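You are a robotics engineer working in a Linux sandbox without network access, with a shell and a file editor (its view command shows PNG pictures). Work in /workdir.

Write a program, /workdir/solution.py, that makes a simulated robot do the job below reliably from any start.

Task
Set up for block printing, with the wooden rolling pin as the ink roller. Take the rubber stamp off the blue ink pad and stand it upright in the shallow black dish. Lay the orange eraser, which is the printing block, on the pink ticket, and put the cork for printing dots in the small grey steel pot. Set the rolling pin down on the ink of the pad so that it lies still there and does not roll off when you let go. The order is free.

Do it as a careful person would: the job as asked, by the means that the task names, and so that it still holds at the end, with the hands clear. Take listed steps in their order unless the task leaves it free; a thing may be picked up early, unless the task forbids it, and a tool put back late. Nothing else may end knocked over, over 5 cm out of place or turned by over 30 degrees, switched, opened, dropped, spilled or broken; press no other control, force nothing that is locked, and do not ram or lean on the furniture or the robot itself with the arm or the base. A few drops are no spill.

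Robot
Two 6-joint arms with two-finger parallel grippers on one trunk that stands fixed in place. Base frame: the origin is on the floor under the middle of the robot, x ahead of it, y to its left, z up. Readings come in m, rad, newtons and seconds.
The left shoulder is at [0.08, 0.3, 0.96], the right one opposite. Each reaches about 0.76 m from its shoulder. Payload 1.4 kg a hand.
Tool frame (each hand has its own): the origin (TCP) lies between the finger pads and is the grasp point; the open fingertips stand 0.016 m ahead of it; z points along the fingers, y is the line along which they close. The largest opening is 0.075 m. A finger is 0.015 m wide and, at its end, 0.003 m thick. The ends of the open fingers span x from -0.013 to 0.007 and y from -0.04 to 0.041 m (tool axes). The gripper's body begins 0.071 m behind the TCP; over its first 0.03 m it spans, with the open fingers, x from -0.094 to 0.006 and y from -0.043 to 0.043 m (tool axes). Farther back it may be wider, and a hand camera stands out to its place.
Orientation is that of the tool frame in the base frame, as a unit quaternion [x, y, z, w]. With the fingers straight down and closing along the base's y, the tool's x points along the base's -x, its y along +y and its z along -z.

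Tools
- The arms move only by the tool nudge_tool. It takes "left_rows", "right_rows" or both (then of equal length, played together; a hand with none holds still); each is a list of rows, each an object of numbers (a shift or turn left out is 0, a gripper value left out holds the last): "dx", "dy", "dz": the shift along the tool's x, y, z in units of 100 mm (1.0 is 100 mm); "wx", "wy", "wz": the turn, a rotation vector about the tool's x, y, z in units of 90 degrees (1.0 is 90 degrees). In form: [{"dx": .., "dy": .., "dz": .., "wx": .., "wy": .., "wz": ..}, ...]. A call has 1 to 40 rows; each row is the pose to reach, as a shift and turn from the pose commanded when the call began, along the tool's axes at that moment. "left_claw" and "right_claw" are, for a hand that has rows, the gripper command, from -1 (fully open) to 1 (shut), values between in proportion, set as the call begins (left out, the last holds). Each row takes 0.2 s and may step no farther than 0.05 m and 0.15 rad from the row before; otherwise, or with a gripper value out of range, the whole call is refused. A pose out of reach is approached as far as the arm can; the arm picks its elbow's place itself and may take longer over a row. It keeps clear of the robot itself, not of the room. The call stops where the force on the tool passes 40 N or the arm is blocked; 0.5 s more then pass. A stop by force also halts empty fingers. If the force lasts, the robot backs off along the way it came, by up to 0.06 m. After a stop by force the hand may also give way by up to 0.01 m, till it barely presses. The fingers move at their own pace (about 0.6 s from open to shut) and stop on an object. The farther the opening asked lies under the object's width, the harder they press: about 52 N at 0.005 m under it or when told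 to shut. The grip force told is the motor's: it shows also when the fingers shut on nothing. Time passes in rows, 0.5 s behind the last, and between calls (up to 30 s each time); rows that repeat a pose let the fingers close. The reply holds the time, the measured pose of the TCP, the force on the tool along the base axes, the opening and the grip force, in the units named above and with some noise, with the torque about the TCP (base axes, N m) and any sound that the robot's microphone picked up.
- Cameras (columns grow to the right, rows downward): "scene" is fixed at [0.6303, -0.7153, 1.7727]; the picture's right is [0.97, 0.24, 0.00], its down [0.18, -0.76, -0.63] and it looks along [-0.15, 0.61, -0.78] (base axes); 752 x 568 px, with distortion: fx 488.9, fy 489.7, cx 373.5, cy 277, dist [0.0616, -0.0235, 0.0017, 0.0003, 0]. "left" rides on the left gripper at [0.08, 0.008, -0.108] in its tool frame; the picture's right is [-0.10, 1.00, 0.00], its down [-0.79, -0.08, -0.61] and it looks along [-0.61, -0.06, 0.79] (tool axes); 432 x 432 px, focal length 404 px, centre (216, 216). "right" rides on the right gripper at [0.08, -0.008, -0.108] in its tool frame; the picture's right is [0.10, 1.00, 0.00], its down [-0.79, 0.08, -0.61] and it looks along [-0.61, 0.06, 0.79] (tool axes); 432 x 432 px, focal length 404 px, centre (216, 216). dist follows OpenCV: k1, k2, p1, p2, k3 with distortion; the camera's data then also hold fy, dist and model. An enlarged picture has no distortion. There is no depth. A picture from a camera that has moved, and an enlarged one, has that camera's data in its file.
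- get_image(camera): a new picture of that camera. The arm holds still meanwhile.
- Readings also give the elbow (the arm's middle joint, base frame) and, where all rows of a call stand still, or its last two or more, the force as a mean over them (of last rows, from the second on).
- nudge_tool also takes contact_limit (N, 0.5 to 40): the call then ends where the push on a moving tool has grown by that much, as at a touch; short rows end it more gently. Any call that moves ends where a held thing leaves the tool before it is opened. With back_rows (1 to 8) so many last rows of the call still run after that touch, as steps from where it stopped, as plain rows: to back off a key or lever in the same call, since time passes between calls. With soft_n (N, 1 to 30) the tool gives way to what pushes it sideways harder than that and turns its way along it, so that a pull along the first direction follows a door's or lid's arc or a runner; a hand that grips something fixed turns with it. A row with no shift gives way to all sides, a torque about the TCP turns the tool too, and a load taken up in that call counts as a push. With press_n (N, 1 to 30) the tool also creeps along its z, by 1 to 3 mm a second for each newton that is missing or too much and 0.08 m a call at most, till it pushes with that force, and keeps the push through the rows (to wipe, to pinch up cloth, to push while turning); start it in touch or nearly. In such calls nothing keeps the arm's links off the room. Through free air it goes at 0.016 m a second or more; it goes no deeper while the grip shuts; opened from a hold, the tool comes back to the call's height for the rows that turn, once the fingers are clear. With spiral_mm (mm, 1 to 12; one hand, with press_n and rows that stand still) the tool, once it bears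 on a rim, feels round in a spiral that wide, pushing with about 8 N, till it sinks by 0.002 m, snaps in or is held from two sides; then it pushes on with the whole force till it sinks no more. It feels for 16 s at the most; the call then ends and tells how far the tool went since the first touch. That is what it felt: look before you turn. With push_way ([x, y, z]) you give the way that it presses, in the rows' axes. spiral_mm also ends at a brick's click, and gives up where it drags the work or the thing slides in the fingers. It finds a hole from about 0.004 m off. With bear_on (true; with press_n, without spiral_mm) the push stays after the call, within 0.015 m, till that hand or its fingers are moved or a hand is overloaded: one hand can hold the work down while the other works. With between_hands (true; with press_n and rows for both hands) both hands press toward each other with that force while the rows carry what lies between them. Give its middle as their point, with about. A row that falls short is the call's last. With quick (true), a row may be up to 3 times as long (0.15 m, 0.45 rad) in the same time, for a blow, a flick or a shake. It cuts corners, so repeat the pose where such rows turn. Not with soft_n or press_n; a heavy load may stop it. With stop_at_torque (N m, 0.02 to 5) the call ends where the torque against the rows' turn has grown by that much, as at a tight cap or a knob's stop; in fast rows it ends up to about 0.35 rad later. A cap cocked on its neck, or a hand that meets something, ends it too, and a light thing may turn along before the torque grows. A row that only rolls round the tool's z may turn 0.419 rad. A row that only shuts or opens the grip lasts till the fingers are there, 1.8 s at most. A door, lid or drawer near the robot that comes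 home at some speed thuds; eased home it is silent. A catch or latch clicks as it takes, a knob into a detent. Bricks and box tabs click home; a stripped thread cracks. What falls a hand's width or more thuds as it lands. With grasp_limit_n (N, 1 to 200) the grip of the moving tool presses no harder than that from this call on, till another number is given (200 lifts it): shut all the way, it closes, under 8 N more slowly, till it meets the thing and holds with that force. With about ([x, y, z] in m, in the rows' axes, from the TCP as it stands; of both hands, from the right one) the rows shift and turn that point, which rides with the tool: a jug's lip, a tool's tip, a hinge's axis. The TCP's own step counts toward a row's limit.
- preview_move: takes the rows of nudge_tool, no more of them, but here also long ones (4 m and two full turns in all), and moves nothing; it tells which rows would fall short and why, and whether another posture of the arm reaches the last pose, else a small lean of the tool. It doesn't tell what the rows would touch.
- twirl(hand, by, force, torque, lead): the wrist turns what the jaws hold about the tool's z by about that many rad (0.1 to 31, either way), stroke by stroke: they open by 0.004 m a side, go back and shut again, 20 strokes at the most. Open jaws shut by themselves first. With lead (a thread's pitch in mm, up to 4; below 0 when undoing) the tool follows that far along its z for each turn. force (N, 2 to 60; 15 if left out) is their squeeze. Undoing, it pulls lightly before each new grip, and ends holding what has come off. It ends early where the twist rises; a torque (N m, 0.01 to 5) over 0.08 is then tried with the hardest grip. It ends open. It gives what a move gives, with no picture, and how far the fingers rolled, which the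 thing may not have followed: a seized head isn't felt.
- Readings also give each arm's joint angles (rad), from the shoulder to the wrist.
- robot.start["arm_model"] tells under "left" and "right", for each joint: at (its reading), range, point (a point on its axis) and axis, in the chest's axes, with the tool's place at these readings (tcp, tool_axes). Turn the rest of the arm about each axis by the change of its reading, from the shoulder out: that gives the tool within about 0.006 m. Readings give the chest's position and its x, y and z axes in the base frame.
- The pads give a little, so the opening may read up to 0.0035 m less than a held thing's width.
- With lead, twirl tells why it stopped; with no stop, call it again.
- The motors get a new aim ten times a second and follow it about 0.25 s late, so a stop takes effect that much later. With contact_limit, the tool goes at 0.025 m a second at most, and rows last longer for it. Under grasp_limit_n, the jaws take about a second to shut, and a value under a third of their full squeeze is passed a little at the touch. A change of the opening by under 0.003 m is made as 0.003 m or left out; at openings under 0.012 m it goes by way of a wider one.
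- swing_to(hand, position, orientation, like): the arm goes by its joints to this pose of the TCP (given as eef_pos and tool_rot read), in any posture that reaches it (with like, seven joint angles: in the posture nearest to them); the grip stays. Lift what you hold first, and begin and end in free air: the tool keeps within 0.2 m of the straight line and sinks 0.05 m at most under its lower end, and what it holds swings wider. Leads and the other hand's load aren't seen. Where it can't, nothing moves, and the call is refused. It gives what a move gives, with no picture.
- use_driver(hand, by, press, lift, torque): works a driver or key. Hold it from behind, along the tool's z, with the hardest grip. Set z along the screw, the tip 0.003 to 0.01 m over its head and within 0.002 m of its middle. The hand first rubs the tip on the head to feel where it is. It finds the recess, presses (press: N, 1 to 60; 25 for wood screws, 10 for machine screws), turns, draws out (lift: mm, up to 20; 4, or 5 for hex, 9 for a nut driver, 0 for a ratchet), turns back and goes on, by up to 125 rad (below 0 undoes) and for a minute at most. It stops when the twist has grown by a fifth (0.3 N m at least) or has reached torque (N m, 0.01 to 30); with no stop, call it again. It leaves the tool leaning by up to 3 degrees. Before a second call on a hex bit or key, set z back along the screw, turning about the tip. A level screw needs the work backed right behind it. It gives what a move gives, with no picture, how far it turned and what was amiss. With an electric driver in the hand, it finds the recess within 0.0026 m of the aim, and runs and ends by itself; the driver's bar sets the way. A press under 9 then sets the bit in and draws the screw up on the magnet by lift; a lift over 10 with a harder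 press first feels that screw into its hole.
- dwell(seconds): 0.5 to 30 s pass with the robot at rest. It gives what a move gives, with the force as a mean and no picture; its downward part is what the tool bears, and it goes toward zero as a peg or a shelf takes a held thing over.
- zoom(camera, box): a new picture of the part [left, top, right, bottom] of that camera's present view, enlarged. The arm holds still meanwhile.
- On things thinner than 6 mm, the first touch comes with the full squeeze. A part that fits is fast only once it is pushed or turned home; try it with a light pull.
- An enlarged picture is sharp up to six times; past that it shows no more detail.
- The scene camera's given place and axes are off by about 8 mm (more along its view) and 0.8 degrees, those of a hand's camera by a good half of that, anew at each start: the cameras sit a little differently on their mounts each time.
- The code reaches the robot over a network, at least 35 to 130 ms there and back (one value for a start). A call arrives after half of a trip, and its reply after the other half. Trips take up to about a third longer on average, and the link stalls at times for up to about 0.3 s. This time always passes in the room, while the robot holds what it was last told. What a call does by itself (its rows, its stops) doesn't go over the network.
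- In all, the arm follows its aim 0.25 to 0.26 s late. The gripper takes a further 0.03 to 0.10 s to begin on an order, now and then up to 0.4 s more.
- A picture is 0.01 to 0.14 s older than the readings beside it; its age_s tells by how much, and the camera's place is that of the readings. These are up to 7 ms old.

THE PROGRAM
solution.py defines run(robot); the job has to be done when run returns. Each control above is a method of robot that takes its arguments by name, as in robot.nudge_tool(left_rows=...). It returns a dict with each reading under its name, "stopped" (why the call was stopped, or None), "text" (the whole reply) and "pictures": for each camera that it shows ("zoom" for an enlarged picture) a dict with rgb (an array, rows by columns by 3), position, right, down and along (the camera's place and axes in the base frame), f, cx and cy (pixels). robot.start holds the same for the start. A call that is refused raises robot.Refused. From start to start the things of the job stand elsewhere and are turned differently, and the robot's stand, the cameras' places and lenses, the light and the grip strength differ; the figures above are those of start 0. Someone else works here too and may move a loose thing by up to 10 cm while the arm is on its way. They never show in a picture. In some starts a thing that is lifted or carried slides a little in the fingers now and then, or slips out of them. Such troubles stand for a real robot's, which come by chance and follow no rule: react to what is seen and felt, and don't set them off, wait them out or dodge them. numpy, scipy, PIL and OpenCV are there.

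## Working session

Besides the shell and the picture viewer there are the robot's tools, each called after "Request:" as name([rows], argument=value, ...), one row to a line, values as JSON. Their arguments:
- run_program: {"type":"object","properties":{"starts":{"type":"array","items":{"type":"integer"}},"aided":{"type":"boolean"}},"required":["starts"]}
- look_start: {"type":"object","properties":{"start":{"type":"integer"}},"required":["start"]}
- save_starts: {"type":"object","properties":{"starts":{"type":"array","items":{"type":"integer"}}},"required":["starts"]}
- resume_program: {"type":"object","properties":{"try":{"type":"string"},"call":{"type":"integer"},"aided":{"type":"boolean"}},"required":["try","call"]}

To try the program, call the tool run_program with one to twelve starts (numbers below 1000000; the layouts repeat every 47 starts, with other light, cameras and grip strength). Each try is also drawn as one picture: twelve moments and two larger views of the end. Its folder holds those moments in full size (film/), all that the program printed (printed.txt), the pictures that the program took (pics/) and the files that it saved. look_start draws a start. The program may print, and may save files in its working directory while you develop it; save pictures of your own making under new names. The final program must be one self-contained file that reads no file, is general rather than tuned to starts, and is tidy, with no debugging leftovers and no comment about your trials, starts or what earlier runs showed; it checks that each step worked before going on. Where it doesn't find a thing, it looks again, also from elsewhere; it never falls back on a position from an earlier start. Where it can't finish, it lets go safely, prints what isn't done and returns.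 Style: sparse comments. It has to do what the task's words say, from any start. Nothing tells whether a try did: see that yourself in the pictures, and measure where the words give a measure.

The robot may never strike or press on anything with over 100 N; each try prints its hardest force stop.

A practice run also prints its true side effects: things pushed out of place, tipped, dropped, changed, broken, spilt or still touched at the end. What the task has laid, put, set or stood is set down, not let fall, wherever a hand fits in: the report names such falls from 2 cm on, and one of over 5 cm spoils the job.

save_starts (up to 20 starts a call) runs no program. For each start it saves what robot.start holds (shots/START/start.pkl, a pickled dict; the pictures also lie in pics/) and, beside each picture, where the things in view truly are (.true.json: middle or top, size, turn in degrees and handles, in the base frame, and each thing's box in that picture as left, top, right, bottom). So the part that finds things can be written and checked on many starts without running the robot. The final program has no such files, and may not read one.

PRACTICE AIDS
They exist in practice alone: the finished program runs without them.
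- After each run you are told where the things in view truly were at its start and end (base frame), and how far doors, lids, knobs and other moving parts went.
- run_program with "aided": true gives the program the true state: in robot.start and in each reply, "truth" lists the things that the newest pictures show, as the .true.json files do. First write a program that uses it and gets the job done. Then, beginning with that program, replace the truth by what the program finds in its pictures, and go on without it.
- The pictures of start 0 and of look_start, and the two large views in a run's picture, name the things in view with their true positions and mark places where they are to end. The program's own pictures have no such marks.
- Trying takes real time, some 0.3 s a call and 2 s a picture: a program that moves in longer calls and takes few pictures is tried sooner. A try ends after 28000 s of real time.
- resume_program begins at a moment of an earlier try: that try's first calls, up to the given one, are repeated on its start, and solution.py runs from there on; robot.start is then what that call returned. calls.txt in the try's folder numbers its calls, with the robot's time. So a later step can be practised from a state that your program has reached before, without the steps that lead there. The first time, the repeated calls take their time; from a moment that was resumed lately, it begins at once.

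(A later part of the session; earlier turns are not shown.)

```bash
cd /workdir; cat src/g_plan.py
```

```text
# Ways to take each thing: places on it (mm), headings against its long axis and the most skew (degrees),
# width (mm), the lean that is still easy (degrees), and a cost.
GRIPS = {
    "stamp": [([(0, 0, 62)], np.arange(0, 360, 10), 0, 31, 14, 0)],
    "fallen stamp": [([(0, 0, 61)], [heading], 15, 31, 8, 0) for heading in (0, 180)],
    "pin": [([(0, 0, 0)], [0, 180], 0, 55, 20, 0), ([(0, 0, 9)], [0, 180], 0, 55, 20, 2.5)],
    "eraser": [(grid(span(16, 8), [0], [0]), [0, 180], 35, 22, 8, 0), ([(0, 0, 0)], [90, 270], 5, 62, 3, 3)],
    "cork": [(grid(span(10, 5), [0], [0]), [0, 180], 30, 20, 12, 0), ([(0, 0, 0)], [90, 270], 10, 40, 6, 1.5)],
}
GOALS = {"stamp": "dish", "cork": "pot", "eraser": "ticket", "pin": "pad"}
SMALL = ("eraser", "cork")
FLOORS = {"dish": 0.005, "pot": 0.003, "ticket": 0.002, "pad": 0.016}
Move = namedtuple("Move", "cost tool hover gap")
Plan = namedtuple("Plan", "cost arm pick width")


def attitude(heading, lean, tilt):
    """Fingers down, tilted forward about their closing line and leant sideways."""
    return about(UP, heading) @ about(EX, lean) @ about(EY, -tilt) @ DOWN


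def shortfall(value, wanted, scale):
    return (np.maximum(wanted - value, 0) / scale) ** 2


def turning(tool, tools):
    """From 0 for the same attitude to 1 for a half turn."""
    return (3 - (tools.R * tool.R).sum((-2, -1))) / 4


def nearness(points, radii, obstacles):
    free = np.full(points.shape[:-2], 0.05)
    for thing in obstacles:
        if length(points[..., ::5, :] - thing.pose.p).min(initial=1) < thing.radius + 0.1:
            free = np.minimum(free, (thing.distance(points) - radii).min(-1))
    return free


def room(tools, gap, obstacles, fingers_low=True):
    """The free distance round the hand at each pose."""
    points = hand_points(tools, gap)
    height = points[..., 2] - RADII - COUNTER + 0.02 * fingers_low * IN_FINGER
    return np.minimum(height.min(-1), nearness(points, RADII, obstacles))


def grips(thing):
    """Yields the width and the tool poses that take the thing alike, with their openings and costs."""
    kind, axis = (f"fallen {thing.name}", thing.pose.R[:, 2]) if thing.is_upset() else (thing.name, thing.pose.R[:, 0])
    bottom = thing.pose.apply(thing.skin)[:, 2].min()
    tilts = np.r_[-20:40:5, 40:53:2.5] if kind in SMALL else np.r_[-45:71:5]
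    for places, headings, most_skew, width, easy_lean, extra in GRIPS.get(kind, []):
        places = np.array(places) / 1000
        place, heading, skew = grid(np.arange(len(places)), headings, span(most_skew, 5)).T
        centres, skew = thing.pose.apply(places)[place.astype(int)], skew * DEG
        heading = np.arctan2(axis[1], axis[0]) + heading * DEG + skew
        flat = extra + (skew / (20 * DEG)) ** 2 + (places[place.astype(int), 0] / 0.014) ** 2
        for lean, tilt in grid(span(2 * easy_lean, easy_lean / 3), tilts) * DEG:
            R = attitude(heading, lean, tilt)
            spare = 0.024 if thing.name == "stamp" else 0.02 - 0.02 * abs(lean) * (thing.name != "pin")
            gap = np.minimum(width / 1000 / np.cos(skew) + 0.024 * np.tan(abs(skew)) + spare, OPEN)
            tools = Pose(centres - R @ ([0, 0, 0.01] if kind in SMALL else [-0.004, 0, 0]), R)
            lift = bottom + 0.0005 - (hand_points(tools, gap)[..., 2] - RADII)[:, IN_FINGER].min(-1)
            tools = tools.shifted(np.outer(lift if kind in SMALL else np.maximum(lift, 0), UP))
            closing = R[..., 1]
            aside = ((centres - tools.p) * closing).sum(-1) / (1 - closing[:, 2] ** 2)
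            tools = tools.shifted(closing * [1, 1, 0] * aside[:, None])
            yield width / 1000, tools, gap, flat + (lean / (easy_lean * DEG)) ** 2 + (tilt / (45 * DEG)) ** 2


def settled(hold, thing):
    """A thing's pose in the tool's frame once the fingers have centred it and turned it to lie along them."""
    if thing.name == "stamp":
        return hold.shifted(-EY * hold.apply(0.062 * UP[None])[0, 1])
    axis = hold.R[:, 0]
    square = np.sign(axis[1]) * EY if abs(axis[1]) > 0.8 else unit(axis * [1, 0, 1])
    R = turn(np.cross(axis, square)) @ hold.R
    return Pose(hold.p * [1, 0, 1], R)


def resting(thing, spots, turns):
    """The thing's poses for every pair of a spot to rest on and a rotation, with the indices of both."""
    i, j = grid(np.arange(len(spots)), np.arange(len(turns))).T
    depth = (turns[:, 2] @ thing.skin.T).min(-1)
    return Pose(spots[i] - np.outer(depth[j], UP), turns[j]), i, j


def goal_poses(thing, goal, beside):
    """Poses in which the thing may be left on its goal, and their costs."""
    floor = goal.pose.shifted(UP * FLOORS[goal.name])
    if thing.name == "pin":
        offsets = grid(span(0.02, 0.01), span(0.008, 0.008), [0])
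        yaw = span(90, 5) * DEG
        poses, i, j = resting(thing, floor.apply(offsets), about(UP, goal.pose.yaw + yaw))
        cost = (length(offsets / [0.015, 0.007, 1]) ** 2)[i] + 2 * np.hypot(1, yaw[j] / (15 * DEG)) - 2
        cost += shortfall(nearness(poses.apply(thing.skin), 0, beside), 0.009, 0.002)
        k, flip, roll = grid(np.argsort(cost)[:150], [0, 180], span(45, 5)).T
        k = k.astype(int)
        return Pose(poses.p[k], poses.R[k] @ about(UP, flip * DEG) @ about(EX, roll * DEG)), cost[k]
    if thing.name == "stamp":
        offsets = np.vstack([circle(0, 0, 1), circle(0.009, 0)])
        yaw, roll, pitch = grid(np.arange(0, 360, 10), span(6, 6), span(6, 6)).T * DEG
        poses, i, j = resting(thing, floor.apply(offsets), about(UP, yaw) @ about(EX, roll) @ about(EY, pitch))
        return poses, 1.5 * (i > 0) + (np.hypot(roll, pitch)[j] / (4 * DEG)) ** 2
    offsets = grid(span(0.045, 0.015), span(0.024, 0.012), [0])
    yaw, roll, pitch = grid(np.arange(0, 360, 15), span(12, 12), span(10, 10)).T * DEG
    poses, i, j = resting(thing, floor.apply(offsets), about(UP, yaw) @ about(EX, roll) @ about(EY, pitch))
    corners = floor.local(poses.apply(grid([-0.031, 0.031], [-0.011, 0.011], [0])))
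    inside = ([0.0635, 0.038] - abs(corners[..., :2])).min((1, 2))
    return poses, (shortfall(inside, 0.006, 0.007) + (length(offsets)[i] / 0.03) ** 2
                   + (roll[j] / (10 * DEG)) ** 2 + (pitch[j] / (7 * DEG)) ** 2)


def pot_tools(arm, load, pot):
    """Tool poses that hold the cork low in the pot, and their costs."""
    way = pot.pose.p - arm.linkage.points[0]
    heading, lean, tilt, depth = grid(np.arctan2(way[1], way[0]) / DEG + span(110, 22), span(36, 6),
                                      np.arange(-18, 43, 6), [0.02, 0.026, 0.032, 0.038, 0.044]).T
    R = attitude(heading * DEG, lean * DEG, tilt * DEG)
    points = np.concatenate([hand_points(Pose(R=R), 0.03)[:, IN_FINGER], Pose(R=R).apply(load[::4])], 1)
    bottom = points[..., 2].min(1)
    inside = (points[..., 2] < (bottom + depth + 0.004)[:, None])[..., None]
    middle = (np.where(inside, points, -1).max(1) + np.where(inside, points, 1).min(1)) / 2
    tools = Pose(pot.pose.p + np.c_[-middle[:, :2], 0.065 - depth - bottom], R)
    fall = tools.apply(load[::4])[..., 2].min(1) - pot.pose.p[2] - FLOORS["pot"]
    return tools, (np.maximum(fall - 0.014, 0) / 0.008) ** 2 + (np.hypot(lean, tilt) / 30) ** 2


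def pulls(thing, shift):
    """Tool poses with the shut fingertips behind the thing or on its top, their strokes, and their costs."""
    skin, way, axis = thing.pose.apply(thing.skin), unit(shift), thing.pose.R[:, 0]
    top = skin[skin[:, 2] > skin[:, 2].max() - 0.002]
    spots = top.mean(0) + np.outer([0, 0, -0.25, 0.25], axis * [1, 1, 0] * np.ptp(top @ axis))
    spots[0] = *skin.mean(0)[:2], skin[:, 2].min()
    spot, side, skew, lean, tilt = grid(range(4), [-1, 1], span(20, 20), np.arange(0, 66, 5), span(50, 10)).T
    R = attitude(np.arctan2(way[1], way[0]) + (90 * side + skew) * DEG, side * lean * DEG, tilt * DEG)
    tips = hand_points(Pose(R=R), 0)[:, :4] - np.outer(RADII[:4], UP)
    lowest = tips[np.arange(len(R)), tips[..., 2].argmin(1)]
    tips = np.where(spot[:, None] > 0, lowest, lowest * UP + R @ [-0.002, 0, 0.008] * [1, 1, 0])
    places, facing = spots[spot.astype(int)] - tips, -side[:, None] * R[..., 1]
    ahead = skin[abs((skin - spots[0]) @ np.cross(UP, way)) < 0.018]
    back = np.where(spot > 0, 0, ((places * facing).sum(-1) - (facing @ ahead.T).min(-1) + 0.01) / (facing @ way))
    slippery = -8 if thing.is_upset() and thing.name in SMALL else {"stamp": 12, "eraser": 5, "cork": 20}[thing.name]
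    cost = (lean / 35) ** 2 + (tilt / 35) ** 2 + (skew / 15) ** 2 + np.minimum(spot, 2) / 2
    cost += np.maximum(np.where(spot > 0, slippery, -slippery), 0)
    return Pose(places - np.outer(back, way) + 0.005 * UP, R), shift + np.outer(0.018 * (spot == 0), way), cost


def best_move(arm, tools, gap, cost, obstacles, rise, load=None, limit=np.inf, floor=None):
    """The cheapest tool pose that the arm reaches with room to spare, on its way in as well."""
    slack = arm.reach(tools)
    stretch = shortfall(slack, 0.024, 0.012) + shortfall(slack, 0.011, 0.003)  # a straight arm is imprecise
    cost = np.where(slack > 0.003, cost + stretch, np.inf)
    gap, order, best = np.broadcast_to(gap, cost.shape), np.argsort(cost), None
    for first in range(0, min(len(order), 1500), 50):
        some = order[first:first + 50]
        some = some[cost[some] < limit]
        if not len(some):
            break
        ends = tools[some]
        inward, closing = unit((arm.linkage.points[0] - ends.p) * [1, 1, 0]), ends.R[..., 1]
        away = np.full_like(inward, np.nan)
        for slant in (0.9, 0.6, 0.4, 0.2, 0):
            way = UP + slant * inward
            way -= closing * (way * closing).sum(-1, keepdims=True)
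            way *= rise / way[:, 2:]
            reached = arm.reach(ends.shifted(way)) > np.minimum(slack[some], 0.008) - 0.001
            away[reached] = way[reached]
        stages = ends.shifted(np.linspace(0, 1, 6)[:, None, None] * np.nan_to_num(away))
        free = room(stages, gap[some], obstacles).min(0)
        if load is not None:
            beside = [thing for thing in obstacles if thing is not floor]
            free = np.minimum(free, nearness(stages.apply(load), 0, beside).min(0))
        total = cost[some] + shortfall(free, 0.009, 0.0035)
        total[(free < 0.002) | np.isnan(away[:, 0])] = np.inf
        i = total.argmin()
        if total[i] < limit:
            limit = total[i]
            best = Move(limit, ends[i], ends[i].shifted(away[i]), gap[some[i]])
    return best


def margin(tools, free, slope, wanted):
    """By how much a path keeps the wanted distance, which it may build up from both ends at a slope."""
    ramps = [length(tools.p - tools.p[end]) * slope + free[end] - 0.004 for end in (0, -1)]
    return (free - np.minimum(np.minimum(*ramps), wanted)).min()


def route(arm, q, gap, obstacles, load=None):
    """Joint waypoints to q, with the shoulder raised just enough to pass over everything."""
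    best = -np.inf, None
    ends = arm.tool(np.array([arm.q, q]))
    for level in np.r_[0, ends.p[:, 2].min() + np.r_[0.02:0.13:0.02, 0.16, 0.2]]:
        lever = length((ends.p - arm.linkage.points[1])[:, :2])
        lifts = np.outer(np.maximum(level - ends.p[:, 2], 0) / lever, SHOULDER)
        corners = np.array([arm.q, arm.q - lifts[0], q - lifts[1], q])
        tools = arm.tool(np.vstack([np.linspace(a, b, n) for a, b, n in zip(corners, corners[1:], (6, 50, 6))]))
        free = room(tools, gap, obstacles, fingers_low=False)
        if load is not None:
            points = tools.apply(load)
            free = np.minimum.reduce([free, nearness(points, 0, obstacles), points[..., 2].min(-1) - COUNTER])
        spare = margin(tools, free, 0.3, 0.022)
        if load is None:
            spare = min(spare, margin(tools, (hand_points(tools, gap)[..., 2] - RADII).min(-1) - COUNTER, 0.5, 0.1))
        if spare > best[0]:
            best = spare, corners[1:]
        if spare > 0:
            break
    return best[1]


class Planner:
    """Chooses grips and releases among the things as they stand."""

    def __init__(self, scene):
        self.scene, self.arms, self.things = scene, scene.arms, scene.things
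        self.failed = {name: [] for name in GOALS}

    def obstacles(self, but=None):
        return [thing for thing in self.scene.placed() if thing.name != "ticket" and thing is not but]

    def onto_goal(self, thing):
        goal = self.things[GOALS[thing.name]]
        if not goal.pose:
            raise Trouble(f"the {goal.name} is not to be found")
        beside = [other for other in self.obstacles(thing) if other is not goal]
        return goal, None if thing.name == "cork" else goal_poses(thing, goal, beside)

    def aside(self, thing):
        """Poses on bare wood from which the thing is easily taken on to its goal, and their costs."""
        goal = self.things[GOALS[thing.name]].pose or thing.pose
        shoulder = min((arm.linkage.points[0] for arm in self.arms), key=lambda p: length(p - goal.p))
        spots = grid(np.arange(0.45, 0.68, 0.02), np.arange(-0.24, 0.3, 0.02), [COUNTER])
        way = (spots - shoulder)[:, :2]
        cost = shortfall(0.47, length(way), 0.08) + (length(spots - thing.pose.p) / 0.25) ** 2
        poses, i, _ = resting(thing, spots, about(UP, np.arange(0, 360, 15) * DEG))
        askew = wrap(2 * (poses.yaw - np.arctan2(way[i, 1], way[i, 0]))) / 2
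        cost = cost[i] + (askew / (30 * DEG)) ** 2 * (thing.name in SMALL)
        free, edges = self.scene.clearing(thing, poses)
        cost += shortfall(free, 0.035, 0.01) + shortfall(edges, 0.07, 0.018)
        best = np.argsort(cost)[:400]
        roll, pitch = grid(span(*{"stamp": (6, 6), "eraser": (12, 12)}.get(thing.name, (45, 15))), span(8, 8)).T * DEG
        k, m = grid(best, np.arange(len(roll))).T
        R = poses.R[k] @ about(EX, roll[m]) @ about(EY, pitch[m])
        poses = Pose(spots[i[k]] - np.outer((R[:, 2] @ thing.skin.T).min(-1), UP), R)
        return None, (poses, cost[k] + (pitch[m] / (7 * DEG)) ** 2 + (roll[m] / roll.max()) ** 2)

    def vantage(self, arm, point):
        """A tool pose from which the hand's camera looks down on the point."""
        heading, lean, tilt, distance = grid(np.arange(0, 360, 20), span(30, 15), span(40, 10), [0.2, 0.26]).T
        R = attitude(heading * DEG, lean * DEG, tilt * DEG)
        sight = R @ arm.mount.R @ unit(np.array([0, -0.2, 1]))
        tools = Pose(point - distance[:, None] * sight - R @ arm.mount.p, R)
        cost = (np.arccos(-sight[:, 2]) / (15 * DEG)) ** 2 + distance + shortfall(tools.p[:, 2], COUNTER + 0.12, 0.02)
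        return best_move(arm, tools, arm.gap, cost, self.obstacles(), 0.001)

    def shifts(self, thing):
        """Free ways along which to slide the thing, with the costs of where it would then lie."""
        angle, distance = grid(np.arange(0, 360, 15) * DEG, np.arange(0.03, 0.125, 0.015)).T
        shifts = distance[:, None] * about(UP, angle)[..., 0]
        free, edges = self.scene.clearing(thing, thing.pose.shifted(np.linspace(0.2, 1, 8)[:, None, None] * shifts))
        ends, access = thing.pose.p + shifts, []
        for arm in self.arms:
            way = (ends - arm.linkage.points[0])[:, :2]
            tools = Pose(ends + 0.012 * UP, attitude(np.arctan2(way[:, 1], way[:, 0]), 0, 40 * DEG))
            cramped = shortfall(room(tools, 0.05, self.obstacles(thing)), 0.012, 0.008)
            access.append(shortfall(0.57, length(way), 0.04) + cramped)
        cost = np.min(access, 0) + shortfall(free[-1], 0.04, 0.015) + shortfall(edges[-1], 0.07, 0.018) + 10 * distance
        if thing.is_upset() and thing.name in SMALL:
            cost += 20 * (unit(shifts) @ thing.pose.R[:, 0]) ** 2 + (distance / 0.03) ** 2
        order = np.argsort(cost)
        order = order[free.min(0)[order] >= min(0.005, self.scene.clearing(thing, thing.pose)[0])]
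        return zip(shifts[order], cost[order])

    def drag(self, thing):
        """How to draw a thing nearer or tip it flat with the shut fingers: arm, move, and stroke."""
        if self.scene.over("dish", thing.pose.p, -0.02):
            return None
        beside, best, limit = [other for other, _ in self.scene.others(thing)], None, 40
        for shift, worth in self.shifts(thing):
            if worth >= limit:
                break
            tools, strokes, cost = pulls(thing, shift)
            for arm in self.arms:
                slack = np.minimum(arm.reach(tools), arm.reach(tools.shifted(strokes)))
                if not len(able := np.flatnonzero((slack > 0.003) & (worth + cost < limit))):
                    continue
                free = room(tools[able].shifted(np.linspace(0, 1, 9)[:, None, None] * strokes[able]), 0, beside).min(0)
                total = np.where(free > 0.006, worth + cost[able] + shortfall(free, 0.015, 0.005), np.inf)
                if move := self.pick(arm, thing, tools[able], 0, total, limit):
                    best, limit = (arm, move, strokes[length(tools.p - move.tool.p).argmin()]), move.cost
        return best

    def pick(self, arm, thing, tools, gap, cost, limit=np.inf):
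        """The best of the grips, shunning the attitudes of those that have failed."""
        rise = {"stamp": 0.045, "pin": 0.055}.get(thing.name, 0.04)
        cost = cost + sum(4 * (turning(tool, tools) < 0.018) for tool in self.failed[thing.name])
        return best_move(arm, tools, gap, cost, self.obstacles(), rise, limit=limit)

    def place(self, arm, thing, tool, hold, width, target, limit=np.inf):
        """The best release of the held thing at a target: what it goes on, and its poses unless in the pot."""
        (goal, poses), load = target, hold.apply(thing.skin[::3])
        gap = min(width + (0.02 if thing.name == "pin" else 0.012), OPEN)
        if poses is None:
            tools, cost = pot_tools(arm, hold.apply(thing.skin), goal)
            cost = cost + turning(tool, tools)
            return best_move(arm, tools, gap - 0.003, cost, self.obstacles(thing), 0.06, load, limit)
        tools = poses[0] * hold.inverse()
        cost = poses[1] + turning(tool, tools) * (4 if thing.name == "pin" else 1)
        if thing.name == "pin":
            cost = cost + (np.arcsin(tools.R[:, 2, 1]) / (18 * DEG)) ** 2
        rise = 0.045 if thing.name == "stamp" else 0.035
        return best_move(arm, tools, gap, cost, self.obstacles(thing), rise, load, limit, goal)

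    def transfer(self, thing, target, limit):
        """The cheapest plan that brings the thing to the target."""
        options = []
        for width, tools, gap, cost in grips(thing):
            for arm in self.arms:
                reached = arm.reach(tools) > 0.003
                if reached.any():
                    options.append((cost[reached].min(), arm, width, tools, gap, cost))
        best = None
        for bound, arm, width, *grip in sorted(options, key=lambda option: option[0]):
            if bound >= limit:
                break
            if not (pick := self.pick(arm, thing, *grip, limit)):
                continue
            hold = settled(pick.tool.inverse() * thing.pose, thing)
            if place := self.place(arm, thing, pick.tool, hold, width, target, limit - pick.cost):
                limit = pick.cost + place.cost
                best = Plan(limit, arm, pick, width)
        return best
```

```bash
cd /workdir; cat src/a_geom.py src/h_scene.py
```

```text
"""Sets up for block printing: stamp into the dish, cork into the pot, eraser onto the
ticket, rolling pin onto the ink pad.

The scene camera gives a map of the counter. Matching the wood grain in the hand
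cameras' pictures to that map calibrates both arms and all cameras. The things are
found by fitting their outlines, and each grip and release is planned for reach and
clearance and checked by sight.
"""
from collections import namedtuple
from contextlib import suppress
from itertools import product
from operator import attrgetter

import cv2
import numpy as np
from scipy.optimize import least_squares
from scipy.spatial.transform import Rotation

COUNTER = 0.91
SIDES = ("left", "right")
EX, EY, UP = np.eye(3)
DOWN = np.diag([-1.0, 1.0, -1.0])
OPEN = 0.075
DEG = np.pi / 180
SHOULDER = np.eye(6)[1]


class Trouble(Exception):
    """A step did not work out; the things have to be looked at afresh."""


class Blocked(Trouble):
    """The hand or its load has met something."""


class Misjudged(Trouble):
    """Seen from close by, a thing lies a little off the place that was planned for."""


def turn(vector):
    return Rotation.from_rotvec(vector).as_matrix()


def about(axis, angle):
    return turn(np.multiply.outer(np.asarray(angle, float), axis))


def rotvec(matrix):
    return Rotation.from_matrix(matrix).as_rotvec()


def length(v):
    return np.linalg.norm(v, axis=-1)


def unit(v):
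    return v / (length(v)[..., None] + 1e-12)


def wrap(angle):
    return (angle + np.pi) % (2 * np.pi) - np.pi


def grid(*axes):
    return np.stack(np.meshgrid(*axes, indexing="ij"), -1).reshape(-1, len(axes))


def span(limit, step):
    n = int(round(limit / step))
    return step * np.arange(-n, n + 1)


class Pose:
    """A rigid placement, or an array of them."""

    def __init__(self, p=(0, 0, 0), R=np.eye(3)):
        self.p, self.R = np.asarray(p, float), np.asarray(R, float)

    def __mul__(self, other):
        return Pose(self.p + (self.R @ other.p[..., None])[..., 0], self.R @ other.R)

    def __getitem__(self, i):
        return Pose(self.p[i], self.R[i])

    def inverse(self):
        R = np.swapaxes(self.R, -1, -2)
        return Pose(-(R @ self.p[..., None])[..., 0], R)

    def apply(self, points):
        return self.p[..., None, :] + points @ np.swapaxes(self.R, -1, -2)

    def local(self, points):
        return (points - self.p) @ self.R

    def moved(self, twist):
        return Pose(self.p + twist[:3], turn(twist[3:]) @ self.R)

    def twist_to(self, other):
        return np.concatenate([other.p - self.p, rotvec(other.R @ np.swapaxes(self.R, -1, -2))], -1)

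    def shifted(self, by):
        return Pose(self.p + by, self.R)

    @property
    def yaw(self):
        return np.arctan2(self.R[..., 1, 0], self.R[..., 0, 0])


PARKED = np.array([-1.85, -0.25, 1.1, 1.2, 1.57, 0])
READY = np.array([0, -0.25, 1.1, 1.2, 1.57, 0])
OUTLOOKS = np.array([[0.3, 0.4, 1, 1.2, 1.3, -1.9], [0.8, 0.5, 1.3, 0.65, 2.4, -0.9], [0.6, 0, 1.5, 1.2, 2.3, -0.6],
                     [-0.1, 0.4, 1, 1.3, 0.7, 0.8], [0.4, 0.3, 1, 1.4, 1.6, 1], [0.5, -0.1, 1.7, 0.7, 1.5, 1.7]])
FLOOR_SIZES = {"dish": 0.055, "pot": 0.035, "ticket": (0.0635, 0.038), "pad": (0.055, 0.036)}
SURE, STILL_THERE, SCORE = 0.5, 0.38, attrgetter("score")


class Scene:
    """What is known of the counter, and the ways of looking at it."""

    def __init__(self, robot):
        self.robot, self.things = robot, make_things()
        self.arms = [Arm(robot, side) for side in SIDES]
        self.overview = View.of(robot.start["pictures"]["scene"])
        self.twist = np.zeros(6)
        self.first = self.chart = self.bare = self.spots = None
        self.held, self.potted, self.calibrated = None, False, False

    def placed(self):
        return [thing for thing in self.things.values() if thing.pose]

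    def others(self, thing):
        return [(other, other.pose) for other in self.placed() if other is not thing]

    def over(self, name, points, margin=0.0):
        """Which points lie over the floor of the dish, the pot, the ticket or the pad's ink."""
        base = self.things[name].pose
        if not base:
            return np.zeros(points.shape[:-1], bool)
        half, flat = np.array(FLOOR_SIZES[name]) - margin, abs(base.local(points)[..., :2])
        return (flat < half).all(-1) if half.size == 2 else length(flat) < half

    def relief(self, points):
        """The height of the counter, the ticket, the pad, its lid or the dish under each point."""
        height = COUNTER + FLOORS["ticket"] * self.over("ticket", points)
        if pad := self.things["pad"].pose:
            x, y, _ = np.moveaxis(pad.local(points), -1, 0)
            height += (abs(x) < 0.055) * (abs(y - 0.036) < 0.072) * np.where(y < 0.036, 0.014, 0.006)
        if dish := self.things["dish"].pose:
            radius = length(dish.local(points)[..., :2])
            height += np.interp(radius, [0.052, 0.071, 0.075], [0.005, 0.032, 0.032], right=0)
        return height

    def rests_on(self, thing, spots):
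        """The spots, raised onto what the thing would rest on there."""
        spots = spots.copy()
        if thing.name in GOALS:
            spots[:, 2] = self.relief(spots) + 0.002 * (thing.name == "pin") * self.over("pad", spots)
        return spots

    def bedded(self, thing, pose, eye):
        """A pose of rest on the relief that looks alike from the eye, and how much higher it lies."""
        tilts, rise = turn(grid(span(24, 3), span(24, 3), [0]) * DEG), 0.0
        for _ in range(2):
            middle = pose.apply(thing.skin).mean(0)
            tilted = Pose(middle, tilts) * pose.shifted(-middle)
            points = tilted.apply(thing.skin)
            lifts = (self.relief(points) - points[..., 2]).max(-1)
            pose = tilted[lifts.argmin()].shifted((eye - middle) / (eye - middle)[2] * lifts.min())
            rise += lifts.min()
        return pose, rise

    def land(self, pose):
        """The held thing has left the hand in this pose; it is expected at rest straight below."""
        thing, self.held = self.held, None
        spot = self.rests_on(thing, np.array([[*pose.p[:2], COUNTER]]))[0]
        thing.pose, thing.last_seen = Pose(spot, about(UP, pose.yaw)) * thing.rests[0], spot
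        if self.over("pot", spot, -0.01):
            thing.pose = None

    def lies_on(self, name, base, margin=0.0):
        thing = self.things[name]
        return bool(thing.pose) and thing is not self.held and bool(self.over(base, thing.pose.p, margin))

    def is_done(self, name):
        if name == "cork":
            return self.potted
        thing, margin = self.things[name], {"stamp": 0.025, "eraser": 0.008, "pin": 0.016}[name]
        if not self.lies_on(name, GOALS[name], margin) or thing.pose.R[2, 2] < np.cos(10 * DEG):
            return False
        return name != "eraser" or self.over("ticket", thing.pose.apply(thing.skin)).mean() > 0.75

    def tile(self, x, y, half):
        """An enlarged part of the scene camera's view, with the arms masked."""
        uv = self.overview.project(grid([x - 0.25, x + 0.25], [y - half, y + half], [COUNTER]))
        size = np.array(self.overview.mask.shape[::-1])
        box = np.r_[uv.min(0).clip(0, size - 60), uv.max(0).clip(60, size)].astype(int).tolist()
        view = View.of(self.robot.zoom(camera="scene", box=box)["pictures"]["zoom"])
        view.pose = view.pose.moved(self.twist)
        for arm in self.arms:
            arm.hide_in(view)
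        return view

    def tiles(self):
        return [self.tile(0.6, y, 0.17) for y in (-0.42, -0.14, 0.14, 0.42)]

    def hand_view(self, arm):
        """Takes the hand's picture and corrects the arm's pose by it."""
        q, view = arm.picture(self.robot.get_image(camera=arm.side)["pictures"][arm.side])
        if any(register(self.chart, view, self.placed(), rough) for rough in (False, True)):
            arm.drift = view.pose * arm.camera(q).inverse()
        view.pose = arm.drift * arm.camera(q)
        return view

    def clearing(self, thing, poses):
        """How far the thing would lie from other things, and from the counter's edges and clutter."""
        points = poses.apply(thing.skin[::5])
        edges = sample(self.bare, (points - MAP_CORNER)[..., 1::-1] / MAP_CELL).min(-1)
        return nearness(points, 0, [other for other, _ in self.others(thing)]), edges

    def search(self, thing, views, near=None):
        """The best sighting of the thing, anywhere or within the reach of a shove from a place."""
        spots = self.spots if near is None else self.spots[length((self.spots - near)[:, :2]) < 0.14]
        spots, others = self.rests_on(thing, spots), self.others(thing)
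        best, ways = UNSEEN, [thing.rests] + [thing.upsets] * (thing.handled and bool(thing.upsets))

        def rate(pose):
            score, seen, pose = judge(thing, pose, views, sliding(thing, 0.008), others)
            if "new" in views[0].maps and length((pose.p - thing.last_seen)[:2]) > thing.radius:
                score -= 0.2 * (1 - sample(views[0].colour("new"), views[0].project(pose.apply(thing.skin))).mean())
            return Sighting(score * ramp(seen, 0.15, 0.4), seen, pose)

        for rests, view in product(ways, views):
            if rests is thing.upsets and not thing.tumbled and best.score > 0.8 * thing.score:
                break
            for found in map(rate, candidates(thing, view, spots, rests, others)):
                if len(ways) > 1 and found.score > 0.4:
                    pose, rise = self.bedded(thing, found.pose, view.pose.p)
                    if abs(rise) > 0.002:
                        best = max(best, rate(pose), key=SCORE)
                        found = found._replace(score=found.score - 4 * abs(rise))
                best = max(best, found, key=SCORE)
        return rate(best.pose) if best.score > 0.4 else UNSEEN

    def locate(self, thing, views, anywhere=False):
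        """Refits the thing, or finds it elsewhere; it is lost if its place is in sight and empty."""
        stay = judge(thing, thing.pose, views, sliding(thing, 0.005), self.others(thing)) if thing.pose else UNSEEN
        best = stay if stay.seen > 0.3 else UNSEEN
        for near in ([thing.pose.p] if thing.pose else []) + [None] * anywhere:
            if near is not None or best.score < max(0.85 * thing.score, SURE):
                found = self.search(thing, views, near)
                if found.score > max(best.score + 0.03, SURE, 0.75 * thing.score):
                    best = found
        if best.score > STILL_THERE:
            thing.pose, thing.last_seen = best.pose, best.pose.p
            thing.score = thing.score or best.score
        elif stay.seen > 0.3:
            thing.pose = None

    def loose(self):
        """The things that can be seen where they lie."""
        return [thing for thing in self.things.values()
                if thing is not self.held and not (thing.name == "cork" and self.potted)]

    def update(self, views, wanted):
        """Locates the wanted thing and any that has left its place; tells how far the farthest has moved."""
        moved = 0.0
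        for thing in self.loose():
            if not (before := thing.pose):
                continue
            sharp = [view for view in views if view.grain_at(before.p) < 0.0025]
            if thing is not wanted:
                sighting = judge(thing, before, sharp, sliding(thing, 0.005), self.others(thing))
                if sighting.seen < 0.6 or sighting.score > 0.7 * thing.score:
                    continue
            self.locate(thing, views if thing is wanted else sharp)
            if thing is not wanted:
                thing.pose = thing.pose or before
            moved = max(moved, thing.apart(before) if thing.pose else np.inf)
        return moved

    def locate_all(self, tiles):
        view = mosaic(tiles)
        if self.first:
            view.compare(self.first)
        else:
            self.spots = counter_spots(view)
        for thing in self.loose():
            self.locate(thing, [view], anywhere=True)
        return view

    def draw_map(self, tiles):
        view = self.locate_all(tiles)
        self.first = self.first or view
        self.chart, wood = grain(view, self.placed())
        foreign = cv2.morphologyEx(np.uint8(wood == 0), cv2.MORPH_OPEN, np.ones((7, 7)))
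        for thing in self.placed():
            view.hide(thing.pose.apply(thing.skin), 0.012, foreign)
        self.bare = cv2.distanceTransform(1 - foreign, cv2.DIST_L2, 3) * MAP_CELL

    def cork_in_pot(self, view):
        points = grid(span(0.03, 0.002), span(0.03, 0.002), [0.064])
        uv = view.project(self.things["pot"].pose.apply(points[length(points[:, :2]) < 0.03]))
        return np.mean(view.shows(uv) & (sample(view.colour("grey"), uv) < 0.2)) > 0.1

    def calibrate(self):
        tiles = self.tiles()
        self.draw_map(tiles)
        shots, pictures = [], {arm: [] for arm in self.arms}
        for arm in self.arms:
            arm.follow([READY], 0.035)
            for q in OUTLOOKS:
                arm.follow([q], 0.035)
                pictures[arm].append(self.robot.get_image(camera=arm.side)["pictures"][arm.side])
                q, view = arm.picture(pictures[arm][-1])
                if matches := register(self.chart, view, self.placed(), rough=True):
                    shots.append((arm, q, view, matches))
            arm.follow([READY, PARKED], 0.035)
        self.twist = adjust(tiles[0].pose, self.arms, shots)
        for arm in self.arms:
            arm.find_fingers(pictures[arm])
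        for thing in self.things.values():
            thing.pose, thing.score = None, 0.0
        self.first, self.calibrated = None, True
```

```bash
cd /workdir; ls runs | tail -20; cat dev/tr.sh; for r in runs/027_start380 runs/027_start418; do echo == $r; grep -n -i -B14 -A6 "slipped" $r/printed.txt | cut -c1-220 | head -70; done
```

```text
024_start329
024_start333
024_start336
024_start344
024_start355
024_start358
024_start360
024_start374
025_start329
025_start355
026_start387
026_start402
027_start376
027_start380
027_start394
027_start418
027_start420
027_start421
027_start434
027_start449
#!/bin/bash
# tr.sh RUNDIR [lines]: short trace
grep -E "TAKE|TESTSLIP|DRAG|PRINT|STOP|UPSET|LOST|slid" /workdir/runs/$1/trace.txt | sed -E 's/see .* moved/moved/; s/ +/ /g' | cut -c1-100 | awk '{k=$0; sub(/^[0-9]+s #[0-9]+ (moved [0-9]+ )?/,"",k); if(k!=p)print; p=k}' | head -${2:-40}
== runs/027_start380
1:the eraser has slipped out
2-real 543 cpu 67 sim 490.4 calls 254
== runs/027_start418
1:the eraser has slipped out
2-real 623 cpu 91 sim 568.2 calls 284
```

```bash
cd /workdir; grep -n -B12 -A3 "slipped" runs/027_start380/trace.txt | cut -c1-260; echo; grep -n -B12 -A3 "slipped" runs/027_start418/trace.txt | cut -c1-260; ls runs/027_start380; sed -n 170,200p runs/027_start380/calls.txt | cut -c1-250
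```

```text
92-365s #181   settle 2.5
93-369s #184   settle 4.6 1.7 3.8
94-369s #184   down h12 l-3 t47 stop 5 at [ 0.8 -0.4  8.3]
95-372s #186   pressed at [ 0.7 -0.1  0.2] aim -5 F [6.1, -2.5, 6.0]
96-374s #187   grip 0 -> 21.3 shift [ 0.7  0.3 -0.5]
97-374s #187   gripped gap 0.0213 hold [-6.4 -0.  23.2]
98-378s #189   settle 13.8 3.3
99-378s #189 PUT onto_goal
100-382s #191   reg 175 [ 0.2  1.1 -1.6 -0.2  0.2 -0. ]
101-382s #192   see era 0.44/0.8>0.42 tic 0.73/1.6>0.73 pad 0.83/1.0 dis 0.90/0.1 pot 0.64/0.9 pin 0.61/0.3 moved 1  
102-385s #193 STOPPED stopped in row 3 (left hand): the held thing left the tool; the commanded pose is now the measured one
103-385s #193   settle
104:390s #195 PRINT the eraser has slipped out
105-402s #203   see tic 0.87/1.0>0.89 pad 0.83/1.0>0.84 dis 0.58/1.0>0.61 pot 0.68/1.0>0.68 pin 0.63/1.0>0.63 sta 0.78/1.0>0.76 era 0.83/1.0>0.86 moved 0  
106-402s #203 TAKE pin right 0.1/0.2 h-93 l0 t-15 [ 421.7 -232.6  938.5] gap 75
107-407s #204   grip 75 -> 74.89999999999999 shift [-0.4 -0.  -2.3]

88-374s #171   settle 4.5 3.1
89-374s #172   reg 174 [-0.6  3.  -0.6 -0.   0.1  0.1]
90-374s #173   see tic 0.97/1.0 pad 0.62/0.1 dis 0.86/0.2 pot 0.77/1.0 pin 0.58/0.5 sta 0.84/0.6 era 0.54/1.0>0.54 moved 1  
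91-376s #174   settle 2.2
92-378s #175   settle 0.4
93-378s #175   down h-25 l-5 t47 stop 5 at [-2.  1.  5.]
94-381s #177   pressed at [-1.2 -0.1  1.3] aim -5 F [-5.0, -0.2, 1.5]
95-384s #178   grip 0 -> 21.6 shift [ 2.6  1.3 -1.4]
96-384s #178   gripped gap 0.0216 hold [-0.2 -0.  18.6]
97-386s #179   settle 2.4
98-386s #179 PUT onto_goal
99-388s #180 STOPPED stopped in row 7 (right hand): the held thing left the tool; the commanded pose is now the measured one
100:393s #182 PRINT the eraser has slipped out
101-405s #190   see tic 0.97/1.0>0.97 pad 0.82/1.0>0.82 dis 0.70/1.0>0.71 pot 0.79/1.0>0.81 pin 0.68/1.0>0.68 sta 0.84/1.0>0.84 era 0.43/1.0>0.79 moved 0  
102-405s #190 TAKE eraser right 3.0/5.0 h-34 l8 t50 [ 604.8 -117.9  928.2] gap 41
103-411s #191   grip 41 -> 41.4 shift [0.3 1.  0.2]
calls.txt
film
film.png
log.pkl
pics
printed.txt
see012.jpg
see052.jpg
see058.jpg
see061.jpg
see065.jpg
see074.jpg
see080.jpg
see095.jpg
see101.jpg
see104.jpg
see109.jpg
see117.jpg
see122.jpg
see128.jpg
see136.jpg
see142.jpg
see145.jpg
see149.jpg
see165.jpg
see171.jpg
see174.jpg
see180.jpg
see192.jpg
see203.jpg
see210.jpg
see213.jpg
see218.jpg
see226.jpg
see231.jpg
see249.jpg
see254.jpg
solution.py
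trace.txt
views.pkl
170 352.7 s get_image
171 353.2 s zoom
172 356.1 s nudge_tool
173 356.2 s get_image
174 356.7 s zoom
175 358.6 s nudge_tool
176 359.8 s nudge_tool
177 361.6 s nudge_tool
178 363.0 s nudge_tool
179 363.1 s get_image
180 363.5 s zoom
181 365.2 s nudge_tool
182 366.6 s nudge_tool
183 367.9 s nudge_tool
184 369.1 s nudge_tool
185 370.9 s nudge_tool
186 372.3 s nudge_tool
187 374.5 s nudge_tool
188 376.5 s nudge_tool
189 378.3 s nudge_tool
190 382.1 s nudge_tool
191 382.2 s get_image
192 382.6 s zoom
193 385.2 s nudge_tool
194 386.8 s dwell
195 390.0 s nudge_tool
196 394.4 s nudge_tool
197 399.9 s nudge_tool
198 400.7 s nudge_tool
199 401.5 s swing_to
200 401.6 s zoom
```

```bash
cd /workdir; cat dev/hook.py
```

```text
import pickle as _pk, time as _tm
np.set_printoptions(linewidth=200,suppress=True,precision=1)
_V=[];_R=[None];_LOG=[]
def _say(*a): _LOG.append(' '.join(map(str,(f"{_R[0].last['time']:.0f}s #{_R[0].n}",)+a)))
class Logged:
    def __init__(s,r): s._r=r;s.start=r.start;s.Refused=r.Refused;s.log=[('start',{},r.start)];s.last=r.start;s.n=0;s.truth={}
    def __getattr__(s,n):
        f=getattr(s._r,n)
        def g(**k):
            r=f(**k);s.log.append((n,k,r));s.n+=1
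            if 'time' in r:s.last=r
            if r.get('stopped'):_say('STOPPED',r['stopped'])
            for t in r.get('truth',[]):s.truth[t['name']+('_top' if 'top' in t else '')]=t
            return r
        return g
def _ang(R):
    lean=np.arcsin(R[2,1]);h=np.arctan2(-R[0,1],R[1,1]);M=about(EX,-lean)@about(UP,-h)@R@DOWN
    return f'h{h/DEG:.0f} l{lean/DEG:.0f} t{-np.arctan2(M[0,2],M[0,0])/DEG:.0f}'
def _wrap(cls,name,before=None,after=None):
    f=getattr(cls,name)
    def g(*a,**k):
        x=None
        try:x=before(*a,**k) if before else None
        except Exception as e:_say('HOOK',name,repr(e))
        r=f(*a,**k)
        try:after and after(r,x,*a,**k)
        except Exception as e:_say('HOOK',name,repr(e))
        return r
    setattr(cls,name,g)
def _draw(view,things):
    im=view.rgb[...,::-1].copy();im[view.mask==0]=im[view.mask==0]*.7+np.array([40,0,40])
    for t in things:
        P,N,W=t.outline(t.pose,view.pose.p);k=(W>0)&~hidden(P,view.pose.p,[(t,t.pose)])&(view.pose.local(P)[:,2]>.02)
        for u in view.project(P[k]): cv2.circle(im,(int(round(u[0])),int(round(u[1]))),1,(0,255,0),-1)
    return im
_J={};_judge=judge
def judge(thing,*a):
    r=_judge(thing,*a);_J.setdefault(thing.name,[]).append(r);return r
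def _upd(r,x,s,views,*a,**k):
    _say('  see',' '.join(f"{n[:3]} {v[0].score:.2f}/{v[0].seen:.1f}"+(f">{max(z.score for z in v[1:]):.2f}" if v[1:] else '') for n,v in _J.items() if v[0].seen>0 or v[1:]),f'moved {r*1e3:.0f}','UPSET '+str(u) if (u:=[t.name for t in s.placed() if t.is_upset()]) else '','LOST '+str(m) if (m:=[n for n,t in s.things.items() if not t.pose and t in s.loose()]) else '');_J.clear()
    ims=[_draw(v,s.placed()) for v in views];ims=[cv2.resize(i,(i.shape[1]*480//i.shape[0],480)) if i.shape[1]<1000 else i[60:620] for i in ims]
    _V.append((_R[0].n,[(v.rgb,v.pose.p,v.pose.R,v.focal,v.centre,v.mask) for v in views],{n:t.pose and (t.pose.p,t.pose.R) for n,t in s.things.items()},s.held and s.held.name))
    cv2.imwrite(f'see{_R[0].n:03d}.jpg',np.hstack(ims))
_wrap(Scene,'update',None,_upd)
_wrap(Scene,'locate_all',None,lambda r,x,s,t:_upd(0,x,s,[r]))
_wrap(Job,'peek',None,lambda r,x,s,p:_say('PEEK',p*1e3,bool(r)))
_reg=register
def register(chart,view,things,rough):
    p=view.pose;r=_reg(chart,view,things,rough);m=Pose([0,0,.135])
    if not rough or not r:_say('  reg',len(r[0]) if r else None,(p*m).twist_to(view.pose*m)*np.repeat([1e3,1/DEG],3))
    return r
_wrap(Scene,'calibrate',None,lambda r,x,s:_say('calibrated tips',[a.tip.p*1e3 for a in s.arms]))
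_wrap(Job,'take',lambda s,t,p:_say('TAKE',t.name,p.arm.side,f'{p.pick.cost:.1f}/{p.cost:.1f}',_ang(p.pick.tool.R),p.pick.tool.p*1e3,f'gap {p.pick.gap*1e3:.0f}'),lambda r,x,s,t,p:_say('  gripped gap',p.arm.gap,'hold',s.hold.p*1e3))
_wrap(Planner,'drag',None,lambda r,x,s,t:r and _say('DRAG',t.name,r[0].side,f'{r[1].cost:.1f}',_ang(r[1].tool.R),r[1].tool.p*1e3,r[2]*1e3))
_wrap(Arm,'unload',lambda a,b:a.tool(a.q).p,lambda r,x,a,b:_say('  unload shift',(a.tool(a.q).p-x)*1e3))
_wrap(Job,'put',lambda s,a,t,g:_say('PUT',g.__name__))
_wrap(Job,'descend',None,lambda r,x,s,a,h,t,stop:_say('  down',_ang(t.R),f'stop {stop*1e3:.0f} at',(a.tool(a.q).p-t.p)*1e3))
_wrap(Job,'press',None,lambda r,x,s,a,t,*m,**k:_say('  pressed at',(a.tool(a.q).p-t.p)*1e3,'aim',round((a.tool(a.target).p-t.p)[2]*1e3),'F',_R[0].last[a.side+'_ft_force']))
_wrap(Arm,'grip',lambda a,*k,**o:a.tool(a.q).p,lambda r,x,a,g,**o:_say(f'  grip {g*1e3:.0f} ->',a.gap*1e3,'shift',(a.tool(a.q).p-x)*1e3))
_wrap(Job,'look',lambda s,a,*t:s.hold,lambda r,x,s,a,*t:s.scene.held and x is not s.hold and _say('  slid',x.twist_to(s.hold)*np.repeat([1e3,1/DEG],3)))
_print=print
def print(*a):
    if isinstance(a[0],Exception) and not isinstance(a[0],Trouble):
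        import traceback;a=('BUG',repr(a[0]),[f'{f.name}:{f.lineno}' for f in traceback.extract_tb(a[0].__traceback__)][-5:])
    _say('PRINT',*a);_print(*a)
_run=run
def run(robot):
    r=_R[0]=Logged(robot);t=_tm.time();c=_tm.process_time()
    try:_run(r)
    except Exception as e:
        import traceback;_print('CRASH',repr(e),[f'{f.name}:{f.lineno}' for f in traceback.extract_tb(e.__traceback__)][-5:])
    finally:
        _print('real',round(_tm.time()-t),'cpu',round(_tm.process_time()-c),'sim',r.last['time'],'calls',r.n);_pk.dump(r.log,open('log.pkl','wb'))
        _pk.dump(_V,open('views.pkl','wb'))
        open('trace.txt','w').write('\n'.join(_LOG)+'\n')
_line=Arm.line;_settle=Arm.settle
def _st(s,pose,*a):
    E=[]
    def line(p,*k): _line(s,p,*k);E.append(round(length(s.tool(s.q).p-pose.p)*1e3,1))
    s.line=line
    try:return _settle(s,pose,*a)
    finally:
        del s.line;_say('  settle',*E)
Arm.settle=_st
```

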